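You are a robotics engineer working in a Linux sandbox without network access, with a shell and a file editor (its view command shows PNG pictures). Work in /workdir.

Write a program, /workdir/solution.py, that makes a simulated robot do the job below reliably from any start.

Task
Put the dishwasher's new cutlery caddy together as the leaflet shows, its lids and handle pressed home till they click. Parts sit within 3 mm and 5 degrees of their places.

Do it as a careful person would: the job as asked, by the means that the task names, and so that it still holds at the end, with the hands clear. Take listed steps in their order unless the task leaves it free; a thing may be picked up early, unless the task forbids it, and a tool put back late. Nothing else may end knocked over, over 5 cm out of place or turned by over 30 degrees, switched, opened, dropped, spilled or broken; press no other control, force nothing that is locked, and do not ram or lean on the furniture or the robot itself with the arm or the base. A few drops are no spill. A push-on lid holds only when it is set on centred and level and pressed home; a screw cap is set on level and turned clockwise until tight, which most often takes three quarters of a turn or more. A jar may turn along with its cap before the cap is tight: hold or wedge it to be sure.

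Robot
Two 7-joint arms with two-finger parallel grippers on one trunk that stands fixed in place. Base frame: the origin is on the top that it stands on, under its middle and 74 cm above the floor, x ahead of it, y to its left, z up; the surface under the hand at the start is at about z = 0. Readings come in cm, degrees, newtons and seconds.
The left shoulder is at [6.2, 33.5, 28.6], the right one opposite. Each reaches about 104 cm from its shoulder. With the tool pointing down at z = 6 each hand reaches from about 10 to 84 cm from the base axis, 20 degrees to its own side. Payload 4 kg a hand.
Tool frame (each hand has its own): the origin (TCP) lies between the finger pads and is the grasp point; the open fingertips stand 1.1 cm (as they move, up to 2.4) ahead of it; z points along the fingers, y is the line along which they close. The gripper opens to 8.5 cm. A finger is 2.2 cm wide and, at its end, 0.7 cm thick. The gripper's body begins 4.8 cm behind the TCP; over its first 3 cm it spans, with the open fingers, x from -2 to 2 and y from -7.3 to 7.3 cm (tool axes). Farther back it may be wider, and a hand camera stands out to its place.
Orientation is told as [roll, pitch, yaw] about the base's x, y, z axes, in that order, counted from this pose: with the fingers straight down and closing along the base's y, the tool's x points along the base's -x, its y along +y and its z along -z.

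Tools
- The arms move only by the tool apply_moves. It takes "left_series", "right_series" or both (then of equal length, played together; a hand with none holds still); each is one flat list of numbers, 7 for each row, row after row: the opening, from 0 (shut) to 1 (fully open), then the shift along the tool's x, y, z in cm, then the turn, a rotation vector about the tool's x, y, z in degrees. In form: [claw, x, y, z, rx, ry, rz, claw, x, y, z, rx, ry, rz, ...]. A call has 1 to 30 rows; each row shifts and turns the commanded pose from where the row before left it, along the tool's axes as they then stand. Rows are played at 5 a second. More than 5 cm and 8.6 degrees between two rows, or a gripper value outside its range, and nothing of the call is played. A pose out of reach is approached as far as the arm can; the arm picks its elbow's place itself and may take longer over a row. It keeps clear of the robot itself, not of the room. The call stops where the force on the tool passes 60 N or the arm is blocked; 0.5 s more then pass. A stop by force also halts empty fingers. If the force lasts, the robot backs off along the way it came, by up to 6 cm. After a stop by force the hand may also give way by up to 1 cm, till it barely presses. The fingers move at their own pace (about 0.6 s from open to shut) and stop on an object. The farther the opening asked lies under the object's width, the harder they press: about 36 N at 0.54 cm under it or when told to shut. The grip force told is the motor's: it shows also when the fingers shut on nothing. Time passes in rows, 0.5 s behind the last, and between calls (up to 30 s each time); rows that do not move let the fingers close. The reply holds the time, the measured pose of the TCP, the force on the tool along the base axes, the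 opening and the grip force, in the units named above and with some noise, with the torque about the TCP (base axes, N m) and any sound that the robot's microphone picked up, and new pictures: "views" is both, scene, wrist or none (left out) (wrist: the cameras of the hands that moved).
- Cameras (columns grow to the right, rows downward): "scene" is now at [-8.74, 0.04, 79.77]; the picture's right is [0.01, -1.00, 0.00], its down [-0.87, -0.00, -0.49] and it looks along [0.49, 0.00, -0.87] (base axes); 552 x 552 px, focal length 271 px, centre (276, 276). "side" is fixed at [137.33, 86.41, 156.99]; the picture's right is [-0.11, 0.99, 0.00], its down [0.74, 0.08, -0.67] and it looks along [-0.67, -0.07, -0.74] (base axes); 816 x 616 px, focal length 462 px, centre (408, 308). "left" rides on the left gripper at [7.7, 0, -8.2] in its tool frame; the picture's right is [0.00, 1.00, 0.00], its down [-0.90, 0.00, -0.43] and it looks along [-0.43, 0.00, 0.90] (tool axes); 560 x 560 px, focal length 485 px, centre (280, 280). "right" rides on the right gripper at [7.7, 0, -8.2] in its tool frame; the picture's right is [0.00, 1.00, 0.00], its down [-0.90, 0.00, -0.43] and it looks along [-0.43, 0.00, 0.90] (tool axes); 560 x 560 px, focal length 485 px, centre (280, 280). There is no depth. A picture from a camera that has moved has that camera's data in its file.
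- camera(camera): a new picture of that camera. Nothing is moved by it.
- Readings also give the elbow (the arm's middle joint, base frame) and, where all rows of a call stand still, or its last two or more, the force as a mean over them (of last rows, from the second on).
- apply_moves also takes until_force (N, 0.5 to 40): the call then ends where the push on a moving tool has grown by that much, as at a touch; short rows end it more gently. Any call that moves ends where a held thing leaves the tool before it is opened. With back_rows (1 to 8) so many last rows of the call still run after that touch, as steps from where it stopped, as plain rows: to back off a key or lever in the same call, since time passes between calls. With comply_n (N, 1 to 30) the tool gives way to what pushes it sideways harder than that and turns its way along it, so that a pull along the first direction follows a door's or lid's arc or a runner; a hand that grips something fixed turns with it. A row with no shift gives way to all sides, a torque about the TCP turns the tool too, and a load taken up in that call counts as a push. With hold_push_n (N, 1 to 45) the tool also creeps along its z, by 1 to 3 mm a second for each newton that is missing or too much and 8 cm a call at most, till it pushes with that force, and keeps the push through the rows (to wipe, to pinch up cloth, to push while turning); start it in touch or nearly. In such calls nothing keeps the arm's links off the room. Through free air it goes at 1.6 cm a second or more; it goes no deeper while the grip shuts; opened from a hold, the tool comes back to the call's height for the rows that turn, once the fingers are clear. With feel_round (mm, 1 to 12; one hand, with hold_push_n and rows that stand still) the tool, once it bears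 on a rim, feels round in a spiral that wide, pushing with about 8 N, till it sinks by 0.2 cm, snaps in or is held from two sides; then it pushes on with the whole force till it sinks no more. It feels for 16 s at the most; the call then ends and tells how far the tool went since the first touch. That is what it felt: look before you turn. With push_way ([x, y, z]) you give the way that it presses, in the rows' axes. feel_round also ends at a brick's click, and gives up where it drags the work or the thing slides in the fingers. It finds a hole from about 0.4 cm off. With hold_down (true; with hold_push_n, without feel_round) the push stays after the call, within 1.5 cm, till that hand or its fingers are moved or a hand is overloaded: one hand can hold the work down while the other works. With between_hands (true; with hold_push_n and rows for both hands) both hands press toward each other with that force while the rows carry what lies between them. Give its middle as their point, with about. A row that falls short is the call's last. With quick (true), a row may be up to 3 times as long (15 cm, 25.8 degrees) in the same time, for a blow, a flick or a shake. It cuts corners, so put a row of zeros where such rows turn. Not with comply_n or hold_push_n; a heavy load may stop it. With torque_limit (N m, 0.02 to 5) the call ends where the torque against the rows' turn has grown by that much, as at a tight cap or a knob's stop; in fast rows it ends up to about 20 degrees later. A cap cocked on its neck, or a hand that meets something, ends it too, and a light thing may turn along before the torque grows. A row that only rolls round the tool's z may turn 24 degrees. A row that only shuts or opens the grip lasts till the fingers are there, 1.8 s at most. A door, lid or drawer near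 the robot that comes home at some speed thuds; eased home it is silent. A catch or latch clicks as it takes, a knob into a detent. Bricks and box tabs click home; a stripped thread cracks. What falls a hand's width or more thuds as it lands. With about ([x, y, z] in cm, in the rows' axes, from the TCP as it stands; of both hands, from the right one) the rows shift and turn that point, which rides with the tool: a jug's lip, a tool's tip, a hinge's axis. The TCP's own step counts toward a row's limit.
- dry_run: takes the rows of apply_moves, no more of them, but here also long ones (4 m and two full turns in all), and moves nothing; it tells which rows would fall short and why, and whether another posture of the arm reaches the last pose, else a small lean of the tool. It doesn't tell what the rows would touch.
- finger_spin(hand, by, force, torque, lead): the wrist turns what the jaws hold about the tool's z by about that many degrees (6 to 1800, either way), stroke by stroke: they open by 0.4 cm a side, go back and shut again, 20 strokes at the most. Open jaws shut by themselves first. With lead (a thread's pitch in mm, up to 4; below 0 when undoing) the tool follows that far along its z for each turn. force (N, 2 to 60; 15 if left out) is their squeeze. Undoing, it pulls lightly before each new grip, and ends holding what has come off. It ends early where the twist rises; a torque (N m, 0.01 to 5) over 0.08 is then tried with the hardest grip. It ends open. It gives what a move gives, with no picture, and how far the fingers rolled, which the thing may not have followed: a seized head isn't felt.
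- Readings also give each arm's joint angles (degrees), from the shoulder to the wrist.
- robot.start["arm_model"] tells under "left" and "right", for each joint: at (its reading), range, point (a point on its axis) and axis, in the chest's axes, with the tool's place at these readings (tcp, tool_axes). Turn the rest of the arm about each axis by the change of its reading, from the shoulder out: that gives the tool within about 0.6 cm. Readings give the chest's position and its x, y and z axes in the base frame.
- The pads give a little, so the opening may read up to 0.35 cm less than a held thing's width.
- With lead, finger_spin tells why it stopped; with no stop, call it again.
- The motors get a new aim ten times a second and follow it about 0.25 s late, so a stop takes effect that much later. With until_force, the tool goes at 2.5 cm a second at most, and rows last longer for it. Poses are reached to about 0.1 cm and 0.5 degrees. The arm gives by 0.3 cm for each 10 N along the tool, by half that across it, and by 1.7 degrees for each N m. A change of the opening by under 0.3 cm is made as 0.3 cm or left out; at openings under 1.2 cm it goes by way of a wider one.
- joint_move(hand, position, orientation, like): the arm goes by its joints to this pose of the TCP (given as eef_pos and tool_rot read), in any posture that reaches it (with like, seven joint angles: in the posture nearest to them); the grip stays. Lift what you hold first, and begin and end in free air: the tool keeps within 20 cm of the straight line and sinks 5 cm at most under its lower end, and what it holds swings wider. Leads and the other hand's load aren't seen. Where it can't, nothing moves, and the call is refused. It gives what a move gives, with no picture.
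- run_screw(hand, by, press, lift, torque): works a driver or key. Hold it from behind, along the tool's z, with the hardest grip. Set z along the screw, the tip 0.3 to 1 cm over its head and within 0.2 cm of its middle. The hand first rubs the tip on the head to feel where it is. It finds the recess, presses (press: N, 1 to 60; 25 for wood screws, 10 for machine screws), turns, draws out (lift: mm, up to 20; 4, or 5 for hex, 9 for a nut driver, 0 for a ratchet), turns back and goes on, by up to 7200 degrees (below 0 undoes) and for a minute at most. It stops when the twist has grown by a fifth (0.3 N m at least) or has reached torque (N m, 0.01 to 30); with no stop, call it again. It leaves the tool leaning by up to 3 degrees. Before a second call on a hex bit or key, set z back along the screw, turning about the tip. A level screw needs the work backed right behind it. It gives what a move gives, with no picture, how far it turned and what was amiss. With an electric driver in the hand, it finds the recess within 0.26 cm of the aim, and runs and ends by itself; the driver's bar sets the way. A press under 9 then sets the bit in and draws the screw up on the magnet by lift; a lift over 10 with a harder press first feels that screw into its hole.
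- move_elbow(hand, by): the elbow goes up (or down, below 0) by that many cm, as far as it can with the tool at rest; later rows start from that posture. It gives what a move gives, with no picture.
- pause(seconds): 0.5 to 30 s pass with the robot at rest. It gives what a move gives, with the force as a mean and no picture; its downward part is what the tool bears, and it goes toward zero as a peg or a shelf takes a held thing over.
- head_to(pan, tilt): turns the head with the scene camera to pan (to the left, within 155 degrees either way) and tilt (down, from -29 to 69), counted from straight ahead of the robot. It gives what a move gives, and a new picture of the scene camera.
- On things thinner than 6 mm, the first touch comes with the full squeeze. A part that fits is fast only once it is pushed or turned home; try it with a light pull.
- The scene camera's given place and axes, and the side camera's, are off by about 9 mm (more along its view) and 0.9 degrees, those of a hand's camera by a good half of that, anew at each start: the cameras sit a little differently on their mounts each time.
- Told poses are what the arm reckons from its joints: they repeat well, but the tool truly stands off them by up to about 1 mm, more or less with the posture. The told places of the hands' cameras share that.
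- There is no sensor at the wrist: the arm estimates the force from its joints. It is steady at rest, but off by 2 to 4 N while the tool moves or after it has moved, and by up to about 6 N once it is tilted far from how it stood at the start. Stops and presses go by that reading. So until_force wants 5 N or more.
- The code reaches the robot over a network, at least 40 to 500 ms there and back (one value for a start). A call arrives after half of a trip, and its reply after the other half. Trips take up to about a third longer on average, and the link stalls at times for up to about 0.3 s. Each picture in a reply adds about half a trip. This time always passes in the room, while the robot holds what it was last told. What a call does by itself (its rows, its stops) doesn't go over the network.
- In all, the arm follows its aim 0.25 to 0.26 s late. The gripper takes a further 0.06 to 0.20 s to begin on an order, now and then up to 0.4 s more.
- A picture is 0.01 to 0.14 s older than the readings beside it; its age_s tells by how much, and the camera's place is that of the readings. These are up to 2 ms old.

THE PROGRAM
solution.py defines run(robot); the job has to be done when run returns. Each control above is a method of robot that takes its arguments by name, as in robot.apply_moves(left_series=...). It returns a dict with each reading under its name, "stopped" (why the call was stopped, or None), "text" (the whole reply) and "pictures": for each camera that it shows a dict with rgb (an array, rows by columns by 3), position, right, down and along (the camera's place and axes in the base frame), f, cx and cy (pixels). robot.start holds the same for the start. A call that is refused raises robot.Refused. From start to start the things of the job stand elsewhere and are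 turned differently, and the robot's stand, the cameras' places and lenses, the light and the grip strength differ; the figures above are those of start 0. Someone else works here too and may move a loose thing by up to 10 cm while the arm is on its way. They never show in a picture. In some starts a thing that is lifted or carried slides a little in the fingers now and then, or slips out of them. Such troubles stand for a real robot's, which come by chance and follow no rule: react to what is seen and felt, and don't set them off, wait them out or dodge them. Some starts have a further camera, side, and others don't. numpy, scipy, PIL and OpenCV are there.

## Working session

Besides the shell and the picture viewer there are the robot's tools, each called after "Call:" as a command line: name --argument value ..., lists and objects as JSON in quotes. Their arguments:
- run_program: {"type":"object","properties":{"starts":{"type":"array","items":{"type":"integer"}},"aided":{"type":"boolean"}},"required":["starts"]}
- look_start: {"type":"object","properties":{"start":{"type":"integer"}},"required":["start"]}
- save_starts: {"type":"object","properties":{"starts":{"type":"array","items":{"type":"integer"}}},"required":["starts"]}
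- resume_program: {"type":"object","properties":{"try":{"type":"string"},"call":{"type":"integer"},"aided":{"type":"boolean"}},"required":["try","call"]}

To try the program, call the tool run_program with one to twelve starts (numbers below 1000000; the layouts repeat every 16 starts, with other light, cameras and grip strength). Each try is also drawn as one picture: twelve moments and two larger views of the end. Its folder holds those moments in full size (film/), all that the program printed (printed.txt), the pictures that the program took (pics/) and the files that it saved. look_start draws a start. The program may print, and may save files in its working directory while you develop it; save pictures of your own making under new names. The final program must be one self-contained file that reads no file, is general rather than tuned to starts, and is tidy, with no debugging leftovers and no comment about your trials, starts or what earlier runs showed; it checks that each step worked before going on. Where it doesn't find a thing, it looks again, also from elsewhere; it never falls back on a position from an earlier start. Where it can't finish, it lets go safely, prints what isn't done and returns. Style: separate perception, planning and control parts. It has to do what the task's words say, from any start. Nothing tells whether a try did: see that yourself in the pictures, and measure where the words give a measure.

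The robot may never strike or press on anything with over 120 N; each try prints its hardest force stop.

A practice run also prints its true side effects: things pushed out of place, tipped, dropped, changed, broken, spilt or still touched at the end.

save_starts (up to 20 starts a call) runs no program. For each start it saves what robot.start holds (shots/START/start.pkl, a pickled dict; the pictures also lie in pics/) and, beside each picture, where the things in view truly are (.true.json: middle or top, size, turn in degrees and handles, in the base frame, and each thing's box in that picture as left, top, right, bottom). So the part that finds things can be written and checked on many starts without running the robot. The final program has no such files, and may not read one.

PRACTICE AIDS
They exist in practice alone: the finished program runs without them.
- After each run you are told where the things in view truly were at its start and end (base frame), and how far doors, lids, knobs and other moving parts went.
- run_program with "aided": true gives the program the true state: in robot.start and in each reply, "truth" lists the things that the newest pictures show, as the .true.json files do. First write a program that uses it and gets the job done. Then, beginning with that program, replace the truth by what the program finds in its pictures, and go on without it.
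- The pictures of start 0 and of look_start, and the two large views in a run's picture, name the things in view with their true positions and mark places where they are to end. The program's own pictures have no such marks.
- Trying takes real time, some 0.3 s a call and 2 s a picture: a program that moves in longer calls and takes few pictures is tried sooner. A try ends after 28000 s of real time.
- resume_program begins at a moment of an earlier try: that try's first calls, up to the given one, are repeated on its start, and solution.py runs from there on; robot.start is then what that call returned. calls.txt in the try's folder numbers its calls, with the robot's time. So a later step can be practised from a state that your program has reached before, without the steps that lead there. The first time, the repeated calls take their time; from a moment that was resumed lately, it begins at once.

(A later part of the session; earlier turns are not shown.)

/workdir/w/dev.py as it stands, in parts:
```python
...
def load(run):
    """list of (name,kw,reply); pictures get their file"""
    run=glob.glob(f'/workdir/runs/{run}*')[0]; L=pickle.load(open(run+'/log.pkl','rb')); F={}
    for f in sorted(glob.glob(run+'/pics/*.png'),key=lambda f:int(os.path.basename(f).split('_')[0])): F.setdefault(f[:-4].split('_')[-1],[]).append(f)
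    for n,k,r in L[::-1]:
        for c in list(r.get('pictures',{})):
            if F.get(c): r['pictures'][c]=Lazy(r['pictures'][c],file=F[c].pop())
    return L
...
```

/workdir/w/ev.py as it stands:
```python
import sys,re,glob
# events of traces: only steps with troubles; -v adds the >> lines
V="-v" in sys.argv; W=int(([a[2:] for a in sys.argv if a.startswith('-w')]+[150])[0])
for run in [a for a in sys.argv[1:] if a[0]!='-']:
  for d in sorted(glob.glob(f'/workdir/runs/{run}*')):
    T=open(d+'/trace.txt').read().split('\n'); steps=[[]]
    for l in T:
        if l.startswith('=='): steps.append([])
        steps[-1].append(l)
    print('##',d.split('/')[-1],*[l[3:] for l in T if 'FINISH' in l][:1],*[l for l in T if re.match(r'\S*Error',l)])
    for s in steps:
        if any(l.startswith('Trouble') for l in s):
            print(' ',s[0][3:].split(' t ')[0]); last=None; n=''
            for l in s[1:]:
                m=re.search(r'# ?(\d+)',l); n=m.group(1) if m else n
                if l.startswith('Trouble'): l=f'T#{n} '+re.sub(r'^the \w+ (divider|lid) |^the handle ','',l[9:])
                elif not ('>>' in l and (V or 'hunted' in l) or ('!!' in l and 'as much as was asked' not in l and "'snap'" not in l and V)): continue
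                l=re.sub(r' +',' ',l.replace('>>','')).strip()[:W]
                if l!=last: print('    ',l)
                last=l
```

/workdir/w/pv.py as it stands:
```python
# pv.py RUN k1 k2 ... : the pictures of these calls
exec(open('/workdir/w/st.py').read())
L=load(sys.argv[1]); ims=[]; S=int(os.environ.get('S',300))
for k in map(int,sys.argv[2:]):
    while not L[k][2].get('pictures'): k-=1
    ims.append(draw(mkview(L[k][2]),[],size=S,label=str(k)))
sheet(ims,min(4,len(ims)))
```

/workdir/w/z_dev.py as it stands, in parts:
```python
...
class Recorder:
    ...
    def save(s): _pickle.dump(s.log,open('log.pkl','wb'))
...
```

Call:
run_program --starts '[41,42,43,44,45,46,51,52,63]' --aided true

```text
start 41: the program ran to its end; ended at 677 s after 340 calls; force stops 0; side effects: none; picture: runs/036_start41/film.png
truly, at the start (base frame, cm): long divider middle [37.8, -28.0, 5.3], turned -90.0 degrees; cross divider middle [26.5, -28.8, 5.3], turned -90.0 degrees; cross divider middle [26.5, -19.3, 5.3], turned -90.0 degrees; cross divider middle [26.5, -37.8, 5.3], turned -90.0 degrees; blue grid lid middle [32.0, 34.5, 2.0], turned -90.0 degrees; blue grid lid middle [18.6, 38.0, 1.9], turned 82.0 degrees; blue grid lid middle [40.5, 41.5, 1.9], turned 166.0 degrees; blue grid lid middle [40.8, 28.5, 2.0], turned -113.0 degrees; orange grid lid middle [24.5, 10.2, 2.0], turned 134.0 degrees; orange grid lid middle [13.5, -12.2, 1.2], turned 13.0 degrees; caddy handle middle [45.0, -26.0, 5.9], turned -90.0 degrees; caddy leaflet middle [60.0, -1.3, 13.3], turned -89.0 degrees; cutlery caddy shell middle [36.0, 0.0, 5.6], turned -90.0 degrees; brown parts board middle [33.5, 0.0, 1.5], turned -90.0 degrees
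truly, at the end (base frame, cm): long divider middle [36.0, -0.1, 5.7], turned -90.0 degrees; cross divider middle [35.9, 5.8, 5.7], turned -90.0 degrees; cross divider middle [36.0, -0.1, 5.7], turned -90.0 degrees; cross divider middle [36.0, -6.1, 5.7], turned -90.0 degrees; blue grid lid middle [38.9, 2.8, 10.9], turned -90.0 degrees; blue grid lid middle [33.1, -3.1, 10.9], turned 90.0 degrees; blue grid lid middle [33.1, 2.8, 10.9], turned 90.0 degrees; blue grid lid middle [38.9, -3.1, 10.9], turned -90.0 degrees; orange grid lid middle [38.9, -9.0, 10.9], turned -90.0 degrees; orange grid lid middle [33.1, 8.7, 10.9], turned 90.0 degrees; caddy handle middle [36.0, -0.1, 12.9], turned -90.0 degrees; teal t-shirt middle [31.1, -56.7, 3.2], its own corners (two of the hem, then the upper outer ends) [[31.5, -64.6, 0.1], [30.7, -57.4, 0.1], [40.9, -51.8, 0.1], [23.4, -62.2, 0.1]], the middle of its top edge [33.3, -48.3, 0.5], 21% lying open
calls 340 real 905 cpu 69

start 42: the program ran to its end; ended at 1022 s after 459 calls; force stops 0; side effects: none; picture: runs/036_start42/film.png
truly, at the start (base frame, cm): long divider middle [37.8, -38.0, 5.3], turned -90.0 degrees; cross divider middle [26.5, -38.8, 5.3], turned -90.0 degrees; cross divider middle [26.5, -29.3, 5.3], turned -90.0 degrees; cross divider middle [26.5, -47.8, 5.3], turned -90.0 degrees; blue grid lid middle [32.2, 30.4, 2.0], turned 160.0 degrees; blue grid lid middle [23.1, 31.8, 1.8], turned -69.0 degrees; blue grid lid middle [41.0, 24.5, 2.0], turned -90.0 degrees; blue grid lid middle [36.2, 14.8, 2.0], turned 8.0 degrees; orange grid lid middle [24.6, -3.9, 2.0], turned 115.0 degrees; orange grid lid middle [16.4, -14.9, 1.6], turned -177.0 degrees; caddy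 handle middle [45.0, -36.0, 5.9], turned -90.0 degrees; cutlery caddy shell middle [36.0, -10.0, 5.6], turned -90.0 degrees; caddy leaflet middle [60.3, -9.7, 13.3], turned -90.0 degrees; brown parts board middle [33.5, -10.0, 1.5], turned -90.0 degrees
truly, at the end (base frame, cm): long divider middle [36.3, -8.0, 5.7], turned -94.0 degrees; cross divider middle [36.8, -2.1, 5.7], turned -94.0 degrees; cross divider middle [36.3, -8.0, 5.7], turned -94.0 degrees; cross divider middle [35.8, -13.8, 5.7], turned -94.0 degrees; blue grid lid middle [33.2, -10.7, 10.9], turned 86.0 degrees; blue grid lid middle [33.6, -4.8, 10.9], turned -94.0 degrees; blue grid lid middle [39.4, -5.2, 10.9], turned -94.0 degrees; blue grid lid middle [39.0, -11.1, 10.9], turned 86.0 degrees; orange grid lid middle [38.6, -17.0, 10.9], turned 86.0 degrees; orange grid lid middle [34.1, 1.1, 10.9], turned 86.0 degrees; caddy handle middle [36.3, -8.0, 12.9], turned 86.0 degrees; teal t-shirt middle [31.1, -66.7, 3.2], its own corners (two of the hem, then the upper outer ends) [[31.5, -74.6, 0.1], [30.7, -67.4, 0.1], [40.9, -61.8, 0.1], [23.4, -72.2, 0.1]], the middle of its top edge [33.3, -58.3, 0.5], 21% lying open
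calls 459 real 1371 cpu 204

start 43: the program ran to its end; ended at 1102 s after 430 calls; force stops 0; side effects: none; picture: runs/036_start43/film.png
truly, at the start (base frame, cm): long divider middle [37.8, -38.0, 5.3], turned -90.0 degrees; cross divider middle [26.5, -38.8, 5.3], turned -90.0 degrees; cross divider middle [26.5, -29.3, 5.3], turned -90.0 degrees; cross divider middle [26.5, -47.8, 5.3], turned -90.0 degrees; blue grid lid middle [31.3, 28.2, 2.0], turned -16.0 degrees; blue grid lid middle [17.5, 30.4, 1.7], turned 17.0 degrees; blue grid lid middle [42.5, 29.9, 2.0], turned -157.0 degrees; blue grid lid middle [35.5, 9.6, 2.0], turned -117.0 degrees; orange grid lid middle [22.5, 0.8, 2.0], turned -122.0 degrees; orange grid lid middle [25.2, -22.5, 2.0], turned 70.0 degrees; caddy handle middle [45.0, -36.0, 5.9], turned -90.0 degrees; caddy leaflet middle [59.5, -10.0, 13.3], turned -90.0 degrees; cutlery caddy shell middle [36.0, -10.0, 5.6], turned -90.0 degrees; brown parts board middle [33.5, -10.0, 1.5], turned -90.0 degrees
truly, at the end (base frame, cm): long divider middle [35.8, -10.1, 5.7], turned 90.0 degrees; cross divider middle [35.9, -4.2, 5.7], turned -90.0 degrees; cross divider middle [35.8, -10.1, 5.7], turned -90.0 degrees; cross divider middle [35.9, -16.0, 5.7], turned -90.0 degrees; blue grid lid middle [38.8, -7.1, 10.9], turned -90.0 degrees; blue grid lid middle [33.0, -7.2, 10.9], turned 91.0 degrees; blue grid lid middle [33.0, -13.1, 10.9], turned -90.0 degrees; blue grid lid middle [38.8, -13.0, 10.9], turned -90.0 degrees; orange grid lid middle [32.9, -1.3, 10.9], turned -90.0 degrees; orange grid lid middle [38.8, -18.9, 10.9], turned 90.0 degrees; caddy handle middle [35.9, -10.1, 12.9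], turned 90.0 degrees; teal t-shirt middle [31.1, -66.7, 3.2], its own corners (two of the hem, then the upper outer ends) [[31.5, -74.6, 0.1], [30.7, -67.4, 0.1], [40.9, -61.8, 0.1], [23.4, -72.2, 0.1]], the middle of its top edge [33.3, -58.3, 0.5], 21% lying open
calls 430 real 1378 cpu 149

start 44: the program ran to its end; ended at 645 s after 320 calls; force stops 0; side effects: none; picture: runs/036_start44/film.png
truly, at the start (base frame, cm): long divider middle [37.8, -28.0, 5.3], turned -90.0 degrees; cross divider middle [26.5, -28.8, 5.3], turned -90.0 degrees; cross divider middle [26.5, -19.3, 5.3], turned -90.0 degrees; cross divider middle [26.5, -37.8, 5.3], turned -90.0 degrees; blue grid lid middle [38.2, 41.9, 1.8], turned -110.0 degrees; blue grid lid middle [19.1, 37.7, 2.0], turned -80.0 degrees; blue grid lid middle [40.7, 31.7, 2.0], turned -11.0 degrees; blue grid lid middle [34.1, 18.9, 2.0], turned -84.0 degrees; orange grid lid middle [20.8, 4.0, 2.0], turned 43.0 degrees; orange grid lid middle [14.5, -18.1, 1.2], turned 97.0 degrees; caddy handle middle [45.0, -26.0, 5.9], turned -90.0 degrees; caddy leaflet middle [59.5, 0.0, 13.3], turned -90.0 degrees; cutlery caddy shell middle [36.0, 0.0, 5.6], turned -90.0 degrees; brown parts board middle [33.5, 0.0, 1.5], turned -90.0 degrees
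truly, at the end (base frame, cm): long divider middle [36.0, -0.2, 5.7], turned -90.0 degrees; cross divider middle [36.0, 5.7, 5.7], turned -90.0 degrees; cross divider middle [36.0, -0.2, 5.7], turned -90.0 degrees; cross divider middle [36.0, -6.1, 5.7], turned -90.0 degrees; blue grid lid middle [33.1, 2.7, 10.9], turned -90.0 degrees; blue grid lid middle [33.1, -3.2, 10.9], turned -90.0 degrees; blue grid lid middle [38.9, 2.7, 10.9], turned -90.0 degrees; blue grid lid middle [38.9, -3.2, 10.9], turned -90.0 degrees; orange grid lid middle [38.9, -9.1, 10.9], turned 90.0 degrees; orange grid lid middle [33.1, 8.6, 10.9], turned 90.0 degrees; caddy handle middle [36.0, -0.2, 12.9], turned -90.0 degrees; teal t-shirt middle [31.1, -56.7, 3.2], its own corners (two of the hem, then the upper outer ends) [[31.5, -64.6, 0.1], [30.7, -57.4, 0.1], [40.9, -51.8, 0.1], [23.4, -62.2, 0.1]], the middle of its top edge [33.3, -48.3, 0.5], 21% lying open
calls 320 real 876 cpu 50

start 45: the program ran to its end; ended at 684 s after 314 calls; force stops 0; side effects: none; picture: runs/036_start45/film.png
truly, at the start (base frame, cm): long divider middle [37.8, -38.0, 5.3], turned -90.0 degrees; cross divider middle [26.5, -38.8, 5.3], turned -90.0 degrees; cross divider middle [26.5, -29.3, 5.3], turned -90.0 degrees; cross divider middle [26.5, -47.8, 5.3], turned -90.0 degrees; blue grid lid middle [30.6, 31.5, 1.9], turned 167.0 degrees; blue grid lid middle [18.2, 30.0, 1.6], turned -107.0 degrees; blue grid lid middle [39.3, 26.4, 2.0], turned -166.0 degrees; blue grid lid middle [34.1, 14.3, 2.0], turned -106.0 degrees; orange grid lid middle [24.8, -6.1, 2.0], turned 87.0 degrees; orange grid lid middle [12.9, -22.0, 1.2], turned -22.0 degrees; caddy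 handle middle [45.0, -36.0, 5.9], turned -90.0 degrees; caddy leaflet middle [59.5, -10.0, 13.3], turned -90.0 degrees; cutlery caddy shell middle [36.0, -10.0, 5.6], turned -90.0 degrees; brown parts board middle [33.5, -10.0, 1.5], turned -90.0 degrees; teal t-shirt middle [31.1, -66.7, 3.2], its own corners (two of the hem, then the upper outer ends) [[31.5, -74.6, 0.1], [30.7, -67.4, 0.1], [40.9, -61.8, 0.1], [23.4, -72.2, 0.1]], the middle of its top edge [33.3, -58.3, 0.5], 21% lying open
truly, at the end (base frame, cm): long divider middle [36.0, -10.0, 5.7], turned 90.0 degrees; cross divider middle [36.0, -4.0, 5.7], turned -90.0 degrees; cross divider middle [35.9, -10.0, 5.7], turned -90.0 degrees; cross divider middle [36.0, -15.9, 5.7], turned -90.0 degrees; blue grid lid middle [33.1, -12.9, 10.9], turned 89.0 degrees; blue grid lid middle [33.1, -7.0, 10.9], turned -90.0 degrees; blue grid lid middle [38.9, -7.0, 10.9], turned -90.0 degrees; blue grid lid middle [38.9, -12.9, 10.9], turned -90.0 degrees; orange grid lid middle [38.8, -18.8, 10.9], turned 90.0 degrees; orange grid lid middle [33.1, -1.1, 10.9], turned -90.0 degrees; caddy handle middle [36.0, -10.0, 12.9], turned 90.0 degrees; teal t-shirt middle [31.1, -66.7, 3.2], its own corners (two of the hem, then the upper outer ends) [[31.5, -74.6, 0.1], [30.7, -67.4, 0.1], [40.9, -61.8, 0.1], [23.4, -72.2, 0.1]], the middle of its top edge [33.3, -58.3, 0.5], 21% lying open
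calls 314 real 860 cpu 48

start 46: the program ran to its end; ended at 578 s after 285 calls; force stops 0; side effects: none; picture: runs/036_start46/film.png
truly, at the start (base frame, cm): long divider middle [37.8, -23.0, 5.3], turned -90.0 degrees; cross divider middle [26.5, -23.8, 5.3], turned -90.0 degrees; cross divider middle [26.5, -14.3, 5.3], turned -90.0 degrees; cross divider middle [26.5, -32.8, 5.3], turned -90.0 degrees; blue grid lid middle [32.0, 36.5, 2.0], turned 130.0 degrees; blue grid lid middle [20.5, 44.0, 2.0], turned 41.0 degrees; blue grid lid middle [41.0, 39.5, 2.0], turned -90.0 degrees; blue grid lid middle [34.9, 25.3, 2.0], turned -117.0 degrees; orange grid lid middle [23.2, 10.5, 2.0], turned 149.0 degrees; orange grid lid middle [22.5, -7.8, 2.0], turned -20.0 degrees; caddy handle middle [45.0, -21.0, 5.9], turned -90.0 degrees; cutlery caddy shell middle [36.0, 5.0, 5.6], turned -90.0 degrees; caddy leaflet middle [60.5, -0.9, 13.3], turned -90.0 degrees; brown parts board middle [33.5, 5.0, 1.5], turned -90.0 degrees
truly, at the end (base frame, cm): long divider middle [36.0, 5.1, 5.7], turned -90.0 degrees; cross divider middle [36.0, 11.0, 5.7], turned -90.0 degrees; cross divider middle [36.0, 5.0, 5.7], turned -90.0 degrees; cross divider middle [36.0, -0.8, 5.7], turned -90.0 degrees; blue grid lid middle [38.9, 8.0, 10.9], turned 90.0 degrees; blue grid lid middle [33.1, 8.0, 10.9], turned -90.0 degrees; blue grid lid middle [33.2, 2.1, 10.9], turned -90.0 degrees; blue grid lid middle [39.0, 2.1, 10.9], turned -90.0 degrees; orange grid lid middle [33.1, 13.9, 10.9], turned -90.0 degrees; orange grid lid middle [39.0, -3.8, 10.9], turned -90.0 degrees; caddy handle middle [36.0, 5.1, 12.9], turned -90.0 degrees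; teal t-shirt middle [31.1, -51.7, 3.2], its own corners (two of the hem, then the upper outer ends) [[31.5, -59.6, 0.1], [30.7, -52.4, 0.1], [40.9, -46.8, 0.1], [23.4, -57.2, 0.1]], the middle of its top edge [33.3, -43.3, 0.5], 21% lying open
calls 285 real 757 cpu 43

start 51: the program ran to its end; ended at 714 s after 364 calls; force stops 0; side effects: none; picture: runs/036_start51/film.png
truly, at the start (base frame, cm): long divider middle [37.8, -38.0, 5.3], turned -90.0 degrees; cross divider middle [26.5, -38.8, 5.3], turned -90.0 degrees; cross divider middle [26.5, -29.3, 5.3], turned -90.0 degrees; cross divider middle [26.5, -47.8, 5.3], turned -90.0 degrees; blue grid lid middle [32.7, 27.1, 2.0], turned -17.0 degrees; blue grid lid middle [17.1, 30.7, 1.6], turned -5.0 degrees; blue grid lid middle [42.3, 28.8, 2.0], turned 29.0 degrees; blue grid lid middle [35.4, 15.2, 2.0], turned -175.0 degrees; orange grid lid middle [20.7, -4.8, 2.0], turned 143.0 degrees; orange grid lid middle [17.6, -22.4, 1.7], turned 116.0 degrees; caddy handle middle [45.0, -36.0, 5.9], turned -90.0 degrees; caddy leaflet middle [59.5, -10.0, 13.3], turned -90.0 degrees; cutlery caddy shell middle [36.0, -10.0, 5.6], turned -90.0 degrees; brown parts board middle [33.5, -10.0, 1.5], turned -90.0 degrees; teal t-shirt middle [31.1, -66.7, 3.2], its own corners (two of the hem, then the upper outer ends) [[31.5, -74.6, 0.1], [30.7, -67.4, 0.1], [40.9, -61.8, 0.1], [23.4, -72.2, 0.1]], the middle of its top edge [33.3, -58.3, 0.5], 21% lying open
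truly, at the end (base frame, cm): long divider middle [35.9, -10.3, 5.7], turned 90.0 degrees; cross divider middle [35.9, -4.4, 5.7], turned -90.0 degrees; cross divider middle [35.9, -10.3, 5.7], turned -90.0 degrees; cross divider middle [36.0, -16.2, 5.7], turned -89.0 degrees; blue grid lid middle [38.8, -7.3, 10.9], turned -90.0 degrees; blue grid lid middle [33.0, -7.4, 10.9], turned 90.0 degrees; blue grid lid middle [33.1, -13.3, 10.9], turned 90.0 degrees; blue grid lid middle [38.9, -13.2, 10.9], turned -90.0 degrees; orange grid lid middle [33.0, -1.5, 10.9], turned 91.0 degrees; orange grid lid middle [38.9, -19.1, 10.9], turned 90.0 degrees; caddy handle middle [35.9, -10.3, 12.9], turned 90.0 degrees; teal t-shirt middle [31.1, -66.7, 3.2], its own corners (two of the hem, then the upper outer ends) [[31.5, -74.6, 0.1], [30.7, -67.4, 0.1], [40.9, -61.8, 0.1], [23.4, -72.2, 0.1]], the middle of its top edge [33.3, -58.3, 0.5], 21% lying open
calls 364 real 927 cpu 60

start 52: the program ran to its end; ended at 1292 s after 396 calls; force stops 0; side effects: none; picture: runs/036_start52/film.png
truly, at the start (base frame, cm): long divider middle [32.8, -28.0, 5.3], turned -90.0 degrees; cross divider middle [21.5, -28.8, 5.3], turned -90.0 degrees; cross divider middle [21.5, -19.3, 5.3], turned -90.0 degrees; cross divider middle [21.5, -37.8, 5.3], turned -90.0 degrees; blue grid lid middle [27.7, 40.5, 2.0], turned -156.0 degrees; blue grid lid middle [15.8, 41.8, 1.7], turned -148.0 degrees; blue grid lid middle [35.4, 31.9, 2.0], turned 7.0 degrees; blue grid lid middle [36.0, 24.0, 2.0], turned -90.0 degrees; orange grid lid middle [17.4, 5.4, 2.0], turned -88.0 degrees; orange grid lid middle [8.1, -17.0, 1.2], turned 14.0 degrees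; caddy handle middle [40.0, -26.0, 5.9], turned -90.0 degrees; cutlery caddy shell middle [31.0, 0.0, 5.6], turned -90.0 degrees; caddy leaflet middle [54.5, 0.0, 13.3], turned -90.0 degrees; brown parts board middle [28.5, 0.0, 1.5], turned -90.0 degrees
truly, at the end (base frame, cm): long divider middle [32.8, -28.0, 5.3], turned -90.0 degrees; cross divider middle [21.5, -28.8, 5.3], turned -90.0 degrees; cross divider middle [21.5, -19.3, 5.3], turned -90.0 degrees; cross divider middle [21.5, -37.8, 5.3], turned -90.0 degrees; blue grid lid middle [27.7, 40.5, 2.0], turned -156.0 degrees; blue grid lid middle [15.8, 41.8, 1.7], turned -148.0 degrees; blue grid lid middle [35.4, 31.9, 2.0], turned 7.0 degrees; blue grid lid middle [36.0, 24.0, 2.0], turned -90.0 degrees; orange grid lid middle [17.4, 5.4, 2.0], turned -88.0 degrees; orange grid lid middle [8.1, -17.0, 1.2], turned 14.0 degrees; caddy handle middle [40.0, -26.0, 5.9], turned -90.0 degrees; teal t-shirt middle [26.1, -56.7, 3.2], its own corners (two of the hem, then the upper outer ends) [[26.5, -64.6, 0.1], [25.7, -57.4, 0.1], [35.9, -51.8, 0.1], [18.4, -62.2, 0.1]], the middle of its top edge [28.3, -48.3, 0.5], 21% lying open
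EXC SystemExit('too long')
calls 397 real 1678 cpu 569

start 63: the program ran to its end; ended at 541 s after 285 calls; force stops 0; side effects: none; picture: runs/036_start63/film.png
truly, at the start (base frame, cm): long divider middle [37.8, -28.0, 5.3], turned -90.0 degrees; cross divider middle [26.5, -28.8, 5.3], turned -90.0 degrees; cross divider middle [26.5, -19.3, 5.3], turned -90.0 degrees; cross divider middle [26.5, -37.8, 5.3], turned -90.0 degrees; blue grid lid middle [29.8, 36.7, 2.0], turned -81.0 degrees; blue grid lid middle [16.8, 41.8, 1.6], turned 121.0 degrees; blue grid lid middle [40.5, 35.6, 2.0], turned -135.0 degrees; blue grid lid middle [35.6, 22.9, 2.0], turned 39.0 degrees; orange grid lid middle [24.2, 4.4, 2.0], turned 2.0 degrees; orange grid lid middle [14.1, -14.2, 1.2], turned -72.0 degrees; caddy handle middle [45.0, -26.0, 5.9], turned -90.0 degrees; caddy leaflet middle [59.9, -1.3, 13.3], turned -91.0 degrees; cutlery caddy shell middle [36.0, 0.0, 5.6], turned -90.0 degrees; brown parts board middle [33.5, 0.0, 1.5], turned -90.0 degrees
truly, at the end (base frame, cm): long divider middle [36.1, 0.0, 5.7], turned -90.0 degrees; cross divider middle [36.1, 6.0, 5.7], turned -90.0 degrees; cross divider middle [36.1, 0.0, 5.7], turned -90.0 degrees; cross divider middle [36.2, -5.9, 5.7], turned -90.0 degrees; blue grid lid middle [33.2, -2.9, 10.9], turned -90.0 degrees; blue grid lid middle [33.2, 3.0, 10.9], turned 90.0 degrees; blue grid lid middle [39.0, 3.0, 10.9], turned -90.0 degrees; blue grid lid middle [39.0, -2.9, 10.9], turned 90.0 degrees; orange grid lid middle [39.0, -8.8, 10.9], turned 90.0 degrees; orange grid lid middle [33.2, 8.9, 10.9], turned 90.0 degrees; caddy handle middle [36.1, 0.0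, 12.9], turned -90.0 degrees; teal t-shirt middle [31.1, -56.7, 3.2], its own corners (two of the hem, then the upper outer ends) [[31.5, -64.6, 0.1], [30.7, -57.4, 0.1], [40.9, -51.8, 0.1], [23.4, -62.2, 0.1]], the middle of its top edge [33.3, -48.3, 0.5], 21% lying open
calls 285 real 732 cpu 42
```

```bash
cd /workdir; python3 w/ev.py 036 -v -w170
```

```text
## 036_start41 FINISH 11 of 11
  blue lid [-2.90 -2.95 0.30] # 172
     #184 locate[study] of 536 0.83/532 mid[18.54 37.99 1.97] h-8 t15 | true [18.6, 38.0, 1.9] yaw 82.0 tilt 15
     #186 take left grasp[2.4 0.0 0.3] z[-0.7 0.0 -0.7] w5.8 d1.4 sk0 at[21 38 2] dir[-0.5 0.1 -0.9]
     T#191 cannot be got at that way
     hunted # 197 upright mid[18.49 37.94 1.94] h-8 t16 | true [18.6, 38.0, 1.9] yaw 82.0 tilt 15
     #208 locate[study] of 562 0.85/560 mid[18.54 37.99 1.97] h-8 t15 | true [18.6, 38.0, 1.9] yaw 82.0 tilt 15
     #210 take left grasp[1.2 0.0 2.7] z[-0.7 0.0 -0.7] w0.5 d0.7 sk0 at[19 38 4] dir[-0.5 0.1 -0.9]
     #217 taken o=0.48 mid[18.54 37.98 1.95] h-8 t15 | true [18.6, 38.1, 1.9] yaw 83.0 tilt 15
## 036_start42 FINISH 11 of 11
  long divider [0.00 0.00 -0.05] # 37
     !! 49 133.3 stopped in row 25 (right hand): the held thing left the tool; the commanded pose is now the measured one {}
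     T#47 slipped out of the fingers
     #64 locate[hunt] of 2242 0.64/1584 mid[34.16 -10.61 8.02] h-111 t64 | true [34.2, -10.4, 8.1] yaw 69.0 tilt 64
     #74 locate[study] of 3552 0.66/2574 mid[34.18 -10.62 8.04] h-111 t64 | true [34.2, -10.4, 8.1] yaw 69.0 tilt 64
     hunted # 74 fallen mid[34.18 -10.62 8.04] h-111 t64 | true [34.2, -10.4, 8.1] yaw 69.0 tilt 64
     #85 locate[study] of 3566 0.65/2766 mid[34.18 -10.63 8.02] h-111 t64 | true [34.2, -10.4, 8.1] yaw 69.0 tilt 64
     #87 take right grasp[9.2 1.6 -0.8] z[0.0 -1.0 0.0] w6.0 d0.3 sk0.0 at[29 -16 14] dir[-0.6 -0.2 -0.8]
     T#100 is not in the fingers
     #124 locate[hunt] of 2138 0.70/1756 mid[35.91 -7.93 6.97] h-103 t76 | true [35.9, -7.8, 7.0] yaw 77.0 tilt 76
     #134 locate[study] of 3794 0.70/3178 mid[35.91 -7.92 6.96] h-103 t76 | true [35.9, -7.8, 7.0] yaw 77.0 tilt 76
     hunted # 134 fallen mid[35.91 -7.92 6.96] h-103 t76 | true [35.9, -7.8, 7.0] yaw 77.0 tilt 76
     #145 locate[study] of 3844 0.71/3109 mid[35.89 -7.96 6.93] h-103 t76 | true [35.9, -7.8, 7.0] yaw 77.0 tilt 76
     #147 take right grasp[10.4 0.0 1.0] z[0.0 0.0 -1.0] w0.4 d1.4 sk44 at[30 -15 13] dir[0.4 -0.5 -0.8]
     #157 taken o=1.39 mid[35.88 -7.97 6.89] h-103 t76 | true [35.9, -7.8, 7.1] yaw 77.0 tilt 75
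     #170 locate[study] of 3152 0.55/2687 mid[21.97 16.92 21.00] h-96 t30 | true [22.0, 17.0, 21.0] yaw 84.0 tilt 30
     #184 locate[study] of 3100 0.59/2275 mid[22.34 19.01 20.61] h-122 t32 | true [22.3, 19.1, 20.6] yaw 58.0 tilt 32
     #186 take left grasp[-0.5 -0.0 -0.8] z[0.5 0.0 -0.9] w0.4 d3.4 sk0.0 FINAL at[24 18 24] dir[-0.6 -0.1 -0.8]
     #190 taken o=0.41 mid[22.35 19.06 20.67] h-122 t32 | true [22.2, 19.1, 20.6] yaw 58.0 tilt 33
  orange lid [-2.90 8.85 0.30] # 390
     !! 403 904.8 stopped in row 10 (left hand): the held thing left the tool; the commanded pose is now the measured one {'heard': 'thud'}
     T#401 slipped out of the fingers
     hunted # 412 upright mid[24.52 -9.02 1.82] h-58 t3 | true [24.5, -8.9, 2.0] yaw -148.0 tilt 0
## 036_start43 FINISH 11 of 11
  blue lid [-2.90 2.95 0.30] # 236
     T#256 the caddy has moved
     #272 locate[study] of 237 0.65/237 mid[41.30 -35.21 24.38] h1 t24 | true [41.2, -35.1, 24.3] yaw 90.0 tilt 24
     grip checked grasp[0.8 -0.0 2.8] z[-0.4 0.0 -0.9] w0.5 d1.3 sk0.0 FINAL
  handle [0.00 0.00 7.70] # 331
     T#334 is not where it was
     #348 locate[hunt] of 100 none
     #359 locate[hunt] of 245 none
     #369 locate[hunt] of 94 none
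     #379 locate[hunt] of 335 none
     #389 locate[hunt] of 205 none
     #399 locate[hunt] of 34 none
     hunted # 406 upright mid[44.90 -36.00 5.88] h-90 t1 | true [45.0, -36.0, 5.9] yaw -90.0 tilt 0
## 036_start44 FINISH 11 of 11
  orange lid [-2.90 8.85 0.30] # 254
     !! 264 530.8 stopped in row 8 (left hand): the held thing left the tool; the commanded pose is now the measured one {'heard': 'thud'}
     T#262 slipped out of the fingers
     hunted # 273 upright mid[22.72 -11.94 1.93] h5 t0 | true [22.7, -11.8, 2.0] yaw 95.0 tilt 0
## 036_start45 FINISH 11 of 11
## 036_start46 FINISH 11 of 11
## 036_start51 FINISH 11 of 11
  long divider [0.00 0.00 -0.05] # 42
     !! 52 139.0 stopped in row 3 (right hand): the held thing left the tool; the commanded pose is now the measured one {}
     T#51 slipped out of the fingers
     hunted # 59 upright mid[37.71 -38.05 5.35] h90 t0 | true [37.9, -38.1, 5.3] yaw -90.0 tilt 2
  blue lid [2.90 2.95 0.30] # 166
     T#176 is not in the fingers
     hunted # 182 upright mid[24.07 25.14 1.93] h73 t1 | true [24.0, 25.1, 2.0] yaw -17.0 tilt 0
  blue lid [-2.90 -2.95 0.30] # 205
     !! 216 441.3 stopped in row 3 (left hand): the held thing left the tool; the commanded pose is now the measured one {}
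     T#215 slipped out of the fingers
     hunted # 223 upright mid[42.35 28.86 1.80] h-61 t1 | true [42.3, 28.8, 2.0] yaw 29.0 tilt 0
  blue lid [-2.90 2.95 0.30] # 241
     !! 249 509.7 None {'right hand out of reach, approached as far as the arm can': 'row 9 (row 9: joint 4, 6 at its end (1 is at the shoulder); short by 0.9 cm and 0.0 degre
     T#241 the right arm did not get to its goal (out of reach)
     #267 t=534.0 eased r [24.11 23.76 14.86] rot[1.5, -3.4, 174.1] F[1.2, -1.0, -0.4] o=3.0
## 036_start52
  long divider [0.00 0.00 -0.05] # 66
     #81 locate[hunt] of 0 none
     #93 locate[hunt] of 1887 none
     #103 locate[hunt] of 986 none
     #113 locate[hunt] of 994 none
     #123 locate[hunt] of 1098 0.64/375 mid[15.46 -19.28 5.54] h180 t3 | true [32.8, -28.0, 5.3] yaw -90.0 tilt 2
     #133 locate[study] of 1186 none
     #143 locate[study] of 2212 none
     #154 locate[hunt] of 400 none
     #166 locate[hunt] of 1181 none
     #176 locate[hunt] of 1317 0.53/606 mid[15.29 -37.65 5.66] h179 t177 | true [32.8, -28.0, 5.3] yaw -90.0 tilt 2
     #186 locate[study] of 2093 none
     #196 locate[study] of 1836 none
     #206 locate[hunt] of 1193 none
     #219 locate[hunt] of 1585 none
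     #232 locate[hunt] of 954 0.54/339 mid[27.33 -37.94 5.27] h179 t177 | true [32.8, -28.0, 5.3] yaw -90.0 tilt 2
     #242 locate[study] of 1745 none
     #252 locate[study] of 2388 none
     #264 locate[hunt] of 653 none
     #276 locate[hunt] of 1410 none
     #288 locate[hunt] of 494 none
     T#288 was not found
     #303 locate[hunt] of 1071 0.66/509 mid[15.42 -19.26 5.60] h180 t3 | true [32.8, -28.0, 5.3] yaw -90.0 tilt 2
     #313 locate[study] of 2128 none
     #323 locate[study] of 1108 none
     #333 locate[hunt] of 1924 none
     #343 locate[hunt] of 902 none
     #353 locate[hunt] of 1399 none
     #363 locate[hunt] of 1066 0.66/371 mid[15.43 -19.30 5.53] h180 t3 | true [32.8, -28.0, 5.3] yaw -90.0 tilt 2
     #373 locate[study] of 1250 none
     #383 locate[study] of 1972 none
     #394 locate[hunt] of 436 none
## 036_start63 FINISH 11 of 11
```

```bash
cd /workdir && export OMP_NUM_THREADS=1; grep -n "long div\|survey\|mount" runs/036_start52/trace.txt | grep -v locate | cut -c1-330 | head -20; grep -n "refine handle\|survey" runs/036_start43/trace.txt | cut -c1-330; python3 - <<'EOF'
import pickle
L=pickle.load(open('/workdir/runs/036_start52/log.pkl','rb'))
print([k for k in range(70) if L[k][2].get('pictures')])
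EOF
for r in runs/03[46]*; do echo -n "${r#runs/0} "; grep -m3 "refine long" $r/trace.txt | awk '{printf "%s ",$5}'; echo -n " | "; grep -m3 "refine handle" $r/trace.txt | awk '{printf "%s ",$4}'; echo; done
```

```text
7:   mount [0.22 -0.00 0.01 -0.13 0.32 0.21] shell [30.94 0.03 10.26 0.00 0.00 0.08] misfit 0.29 5
13:   mount [0.07 -0.17 0.35 0.25 -0.22 0.01] shell [30.98 0.03 10.40 0.00 0.00 -0.13] misfit 0.35 5
20:      #37 refine long divider 0.82/176 at[32.68 -27.93 9.90] h-90.1 t0.0
21:      #37 refine long divider 0.70/155 at[32.69 -22.04 9.90] h-90.2 t0.0
30:      #42 refine long divider 0.95/106 at[32.62 -27.92 9.90] h89.9 t1.7
34:   survey # 66 [('blu', '[36 24 1]'), ('ora', '[17 5 1]'), ('blu', '[35 32 2]'), ('blu', '[28 41 1]'), ('blu', '[16 42 1]'), ('cro', '[33 -22 10]'), ('han', '[40 -26 11]'), ('cro', '[21 -29 10]'), ('ora', '[8 -17 1]'), ('cro', '[33 -34 10]')]
35:== long divider [0.00 0.00 -0.05] # 66 t 216.1 real 243
37:      #69 refine long divider 0.71/204 at[42.01 -1.63 9.90] h-89.9 t0.4
38:      #73 refine long divider 0.30/212 at[42.14 -2.08 9.90] h-90.3 t0.1
60:Trouble: the long divider was not found
68:      #325 refine long divider 0.68/125 at[27.37 -19.18 9.90] h0.2 t0.1
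72:      #355 refine long divider 0.69/212 at[42.00 3.45 9.90] h90.1 t0.2
73:      #355 refine long divider 0.68/212 at[42.00 0.05 9.90] h-90.0 t0.4
25:      #46 refine handle 0.73/182 at[44.96 -36.01 10.98] h90.0 t0.7
26:      #48 refine handle 0.65/181 at[44.93 -36.01 10.99] h90.0 t0.4
28:      #61 refine handle 0.88/45 at[31.07 -8.40 11.00] h-90.0 t0.0
29:      #74 refine handle 0.80/170 at[35.85 42.77 11.00] h0.3 t1.6
30:      #74 refine handle 0.82/170 at[26.94 42.71 11.00] h0.4 t1.1
31:   survey # 74 [('blu', '[36 10 1]'), ('ora', '[23 1 1]'), ('blu', '[31 28 2]'), ('blu', '[43 30 1]'), ('blu', '[17 30 1]'), ('lon', '[38 -38 10]'), ('cro', '[26 -29 10]'), ('cro', '[26 -39 10]'), ('cro', '[26 -48 10]'), ('ora', '[25 -22 2]'), ('han', '[27 43 11]')]
280:      #334 refine handle 0.09/188 at[28.36 42.93 11.00] h3.2 t0.3
288:      #371 refine handle 0.74/135 at[41.60 47.15 11.00] h0.3 t0.2
293:      #404 refine handle 0.73/182 at[44.96 -36.01 10.98] h-90.0 t0.7
294:      #406 refine handle 0.68/181 at[44.96 -36.00 10.99] h-89.9 t0.5
297:      #408 refine handle 0.72/184 at[44.96 -35.95 10.99] h-90.0 t0.9
[0, 4, 7, 9, 11, 13, 15, 19, 21, 23, 25, 27, 31, 33, 37, 40, 42, 44, 48, 53, 58, 62, 66, 69]
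34_start32 0.92/212 0.73/173 0.92/212  | 0.71/182 0.85/181 0.76/184 
34_start33 0.72/208 0.73/199 0.58/212  | 0.76/171 0.84/181 0.74/184 
34_start34 0.95/212 0.69/212 0.91/212  | 0.86/141 0.86/157 0.88/170 
34_start36 0.92/212 0.86/212  | 0.84/174 0.74/184 
34_start37 0.94/212 0.68/212 0.93/212  | 0.70/153 0.70/154 0.84/142 
34_start38 0.92/212 0.91/212  | 0.79/182 0.74/184 
34_start39 0.89/212 0.85/212  | 0.85/141 0.85/150 0.80/170 
34_start40 0.90/212 0.77/173 0.90/212  | 0.73/152 0.83/180 0.74/184 
36_start41 0.92/212 0.75/173 0.78/212  | 0.83/171 0.72/184 
36_start42 0.92/212 0.69/197 0.93/212  | 0.82/182 0.77/184 
36_start43 0.91/212 0.79/212  | 0.73/182 0.65/181 0.88/45 
36_start44 0.86/212 0.72/169 0.87/212  | 0.78/182 0.84/176 0.76/184 
36_start45 0.90/212 0.81/173 0.92/212  | 0.75/182 0.80/181 0.76/184 
36_start46 0.96/212 0.68/212 0.93/212  | 0.87/134 0.86/153 0.87/170 
36_start51 0.92/212 0.80/173 0.76/212  | 0.72/182 0.70/181 0.74/184 
36_start52 0.82/176 0.70/155 0.95/106  | 0.83/176 
36_start63 0.94/212 0.80/173 0.88/212  | 0.68/157 0.76/182 0.84/181 
```

```bash
cd /workdir && export OMP_NUM_THREADS=1; sed -n 14,33p runs/036_start52/trace.txt | cut -c1-110; S=330 python3 w/pv.py 036_start52 37 40 42; cp w/a.png w/b1.png;  S=330 python3 w/pv.py 036_start43 46 48 74; python3 -c "
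from PIL import Image
a=Image.open('w/b1.png');b=Image.open('w/a.png');c=Image.new('RGB',(990,660));c.paste(a,(0,0));c.paste(b,(0,330));c.save('w/a.png')"
```

```text
      #31 refine cross divider 0.81/65 at[32.56 -15.67 9.90] h-88.7 t1.8
      #31 refine blue lid 0.99/214 at[35.90 24.11 1.49] h0.1 t0.2
      #31 refine orange lid 0.99/288 at[17.27 5.42 1.48] h2.6 t0.4
      #33 refine blue lid 0.99/230 at[27.60 40.52 1.47] h-66.1 t0.4
      #33 refine blue lid 0.99/226 at[35.33 31.90 1.52] h-83.0 t0.3
      #33 refine blue lid 0.98/229 at[15.66 41.73 1.21] h-56.9 t9.8
      #37 refine long divider 0.82/176 at[32.68 -27.93 9.90] h-90.1 t0.0
      #37 refine long divider 0.70/155 at[32.69 -22.04 9.90] h-90.2 t0.0
      #37 refine cross divider 0.79/118 at[32.69 -21.93 9.90] h-90.3 t1.0
      #37 refine cross divider 0.73/82 at[32.67 -27.79 9.90] h-90.1 t0.0
      #37 refine cross divider 0.74/82 at[32.66 -33.90 9.90] h-90.0 t0.0
      #37 refine handle 0.83/176 at[40.02 -25.93 11.00] h-90.2 t1.2
   untwist right [29.7, 9.1, 1.7, 91.2, 15.7, 98.9, -140.5]
      #40 refine cross divider 0.94/118 at[21.39 -28.67 9.90] h-0.1 t1.9
      #40 refine cross divider 0.97/70 at[32.56 -33.76 9.90] h-90.1 t2.0
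      #40 refine orange lid 0.96/239 at[7.78 -16.94 0.56] h-76.2 t0.5
      #42 refine long divider 0.95/106 at[32.62 -27.92 9.90] h89.9 t1.7
      #42 refine cross divider 0.76/118 at[32.61 -33.90 9.90] h-90.1 t1.7
      #42 refine cross divider 0.89/81 at[21.46 -19.08 9.90] h-0.5 t1.5
      #44 refine cross divider 0.72/118 at[32.68 -34.00 9.90] h-90.0 t1.6
```

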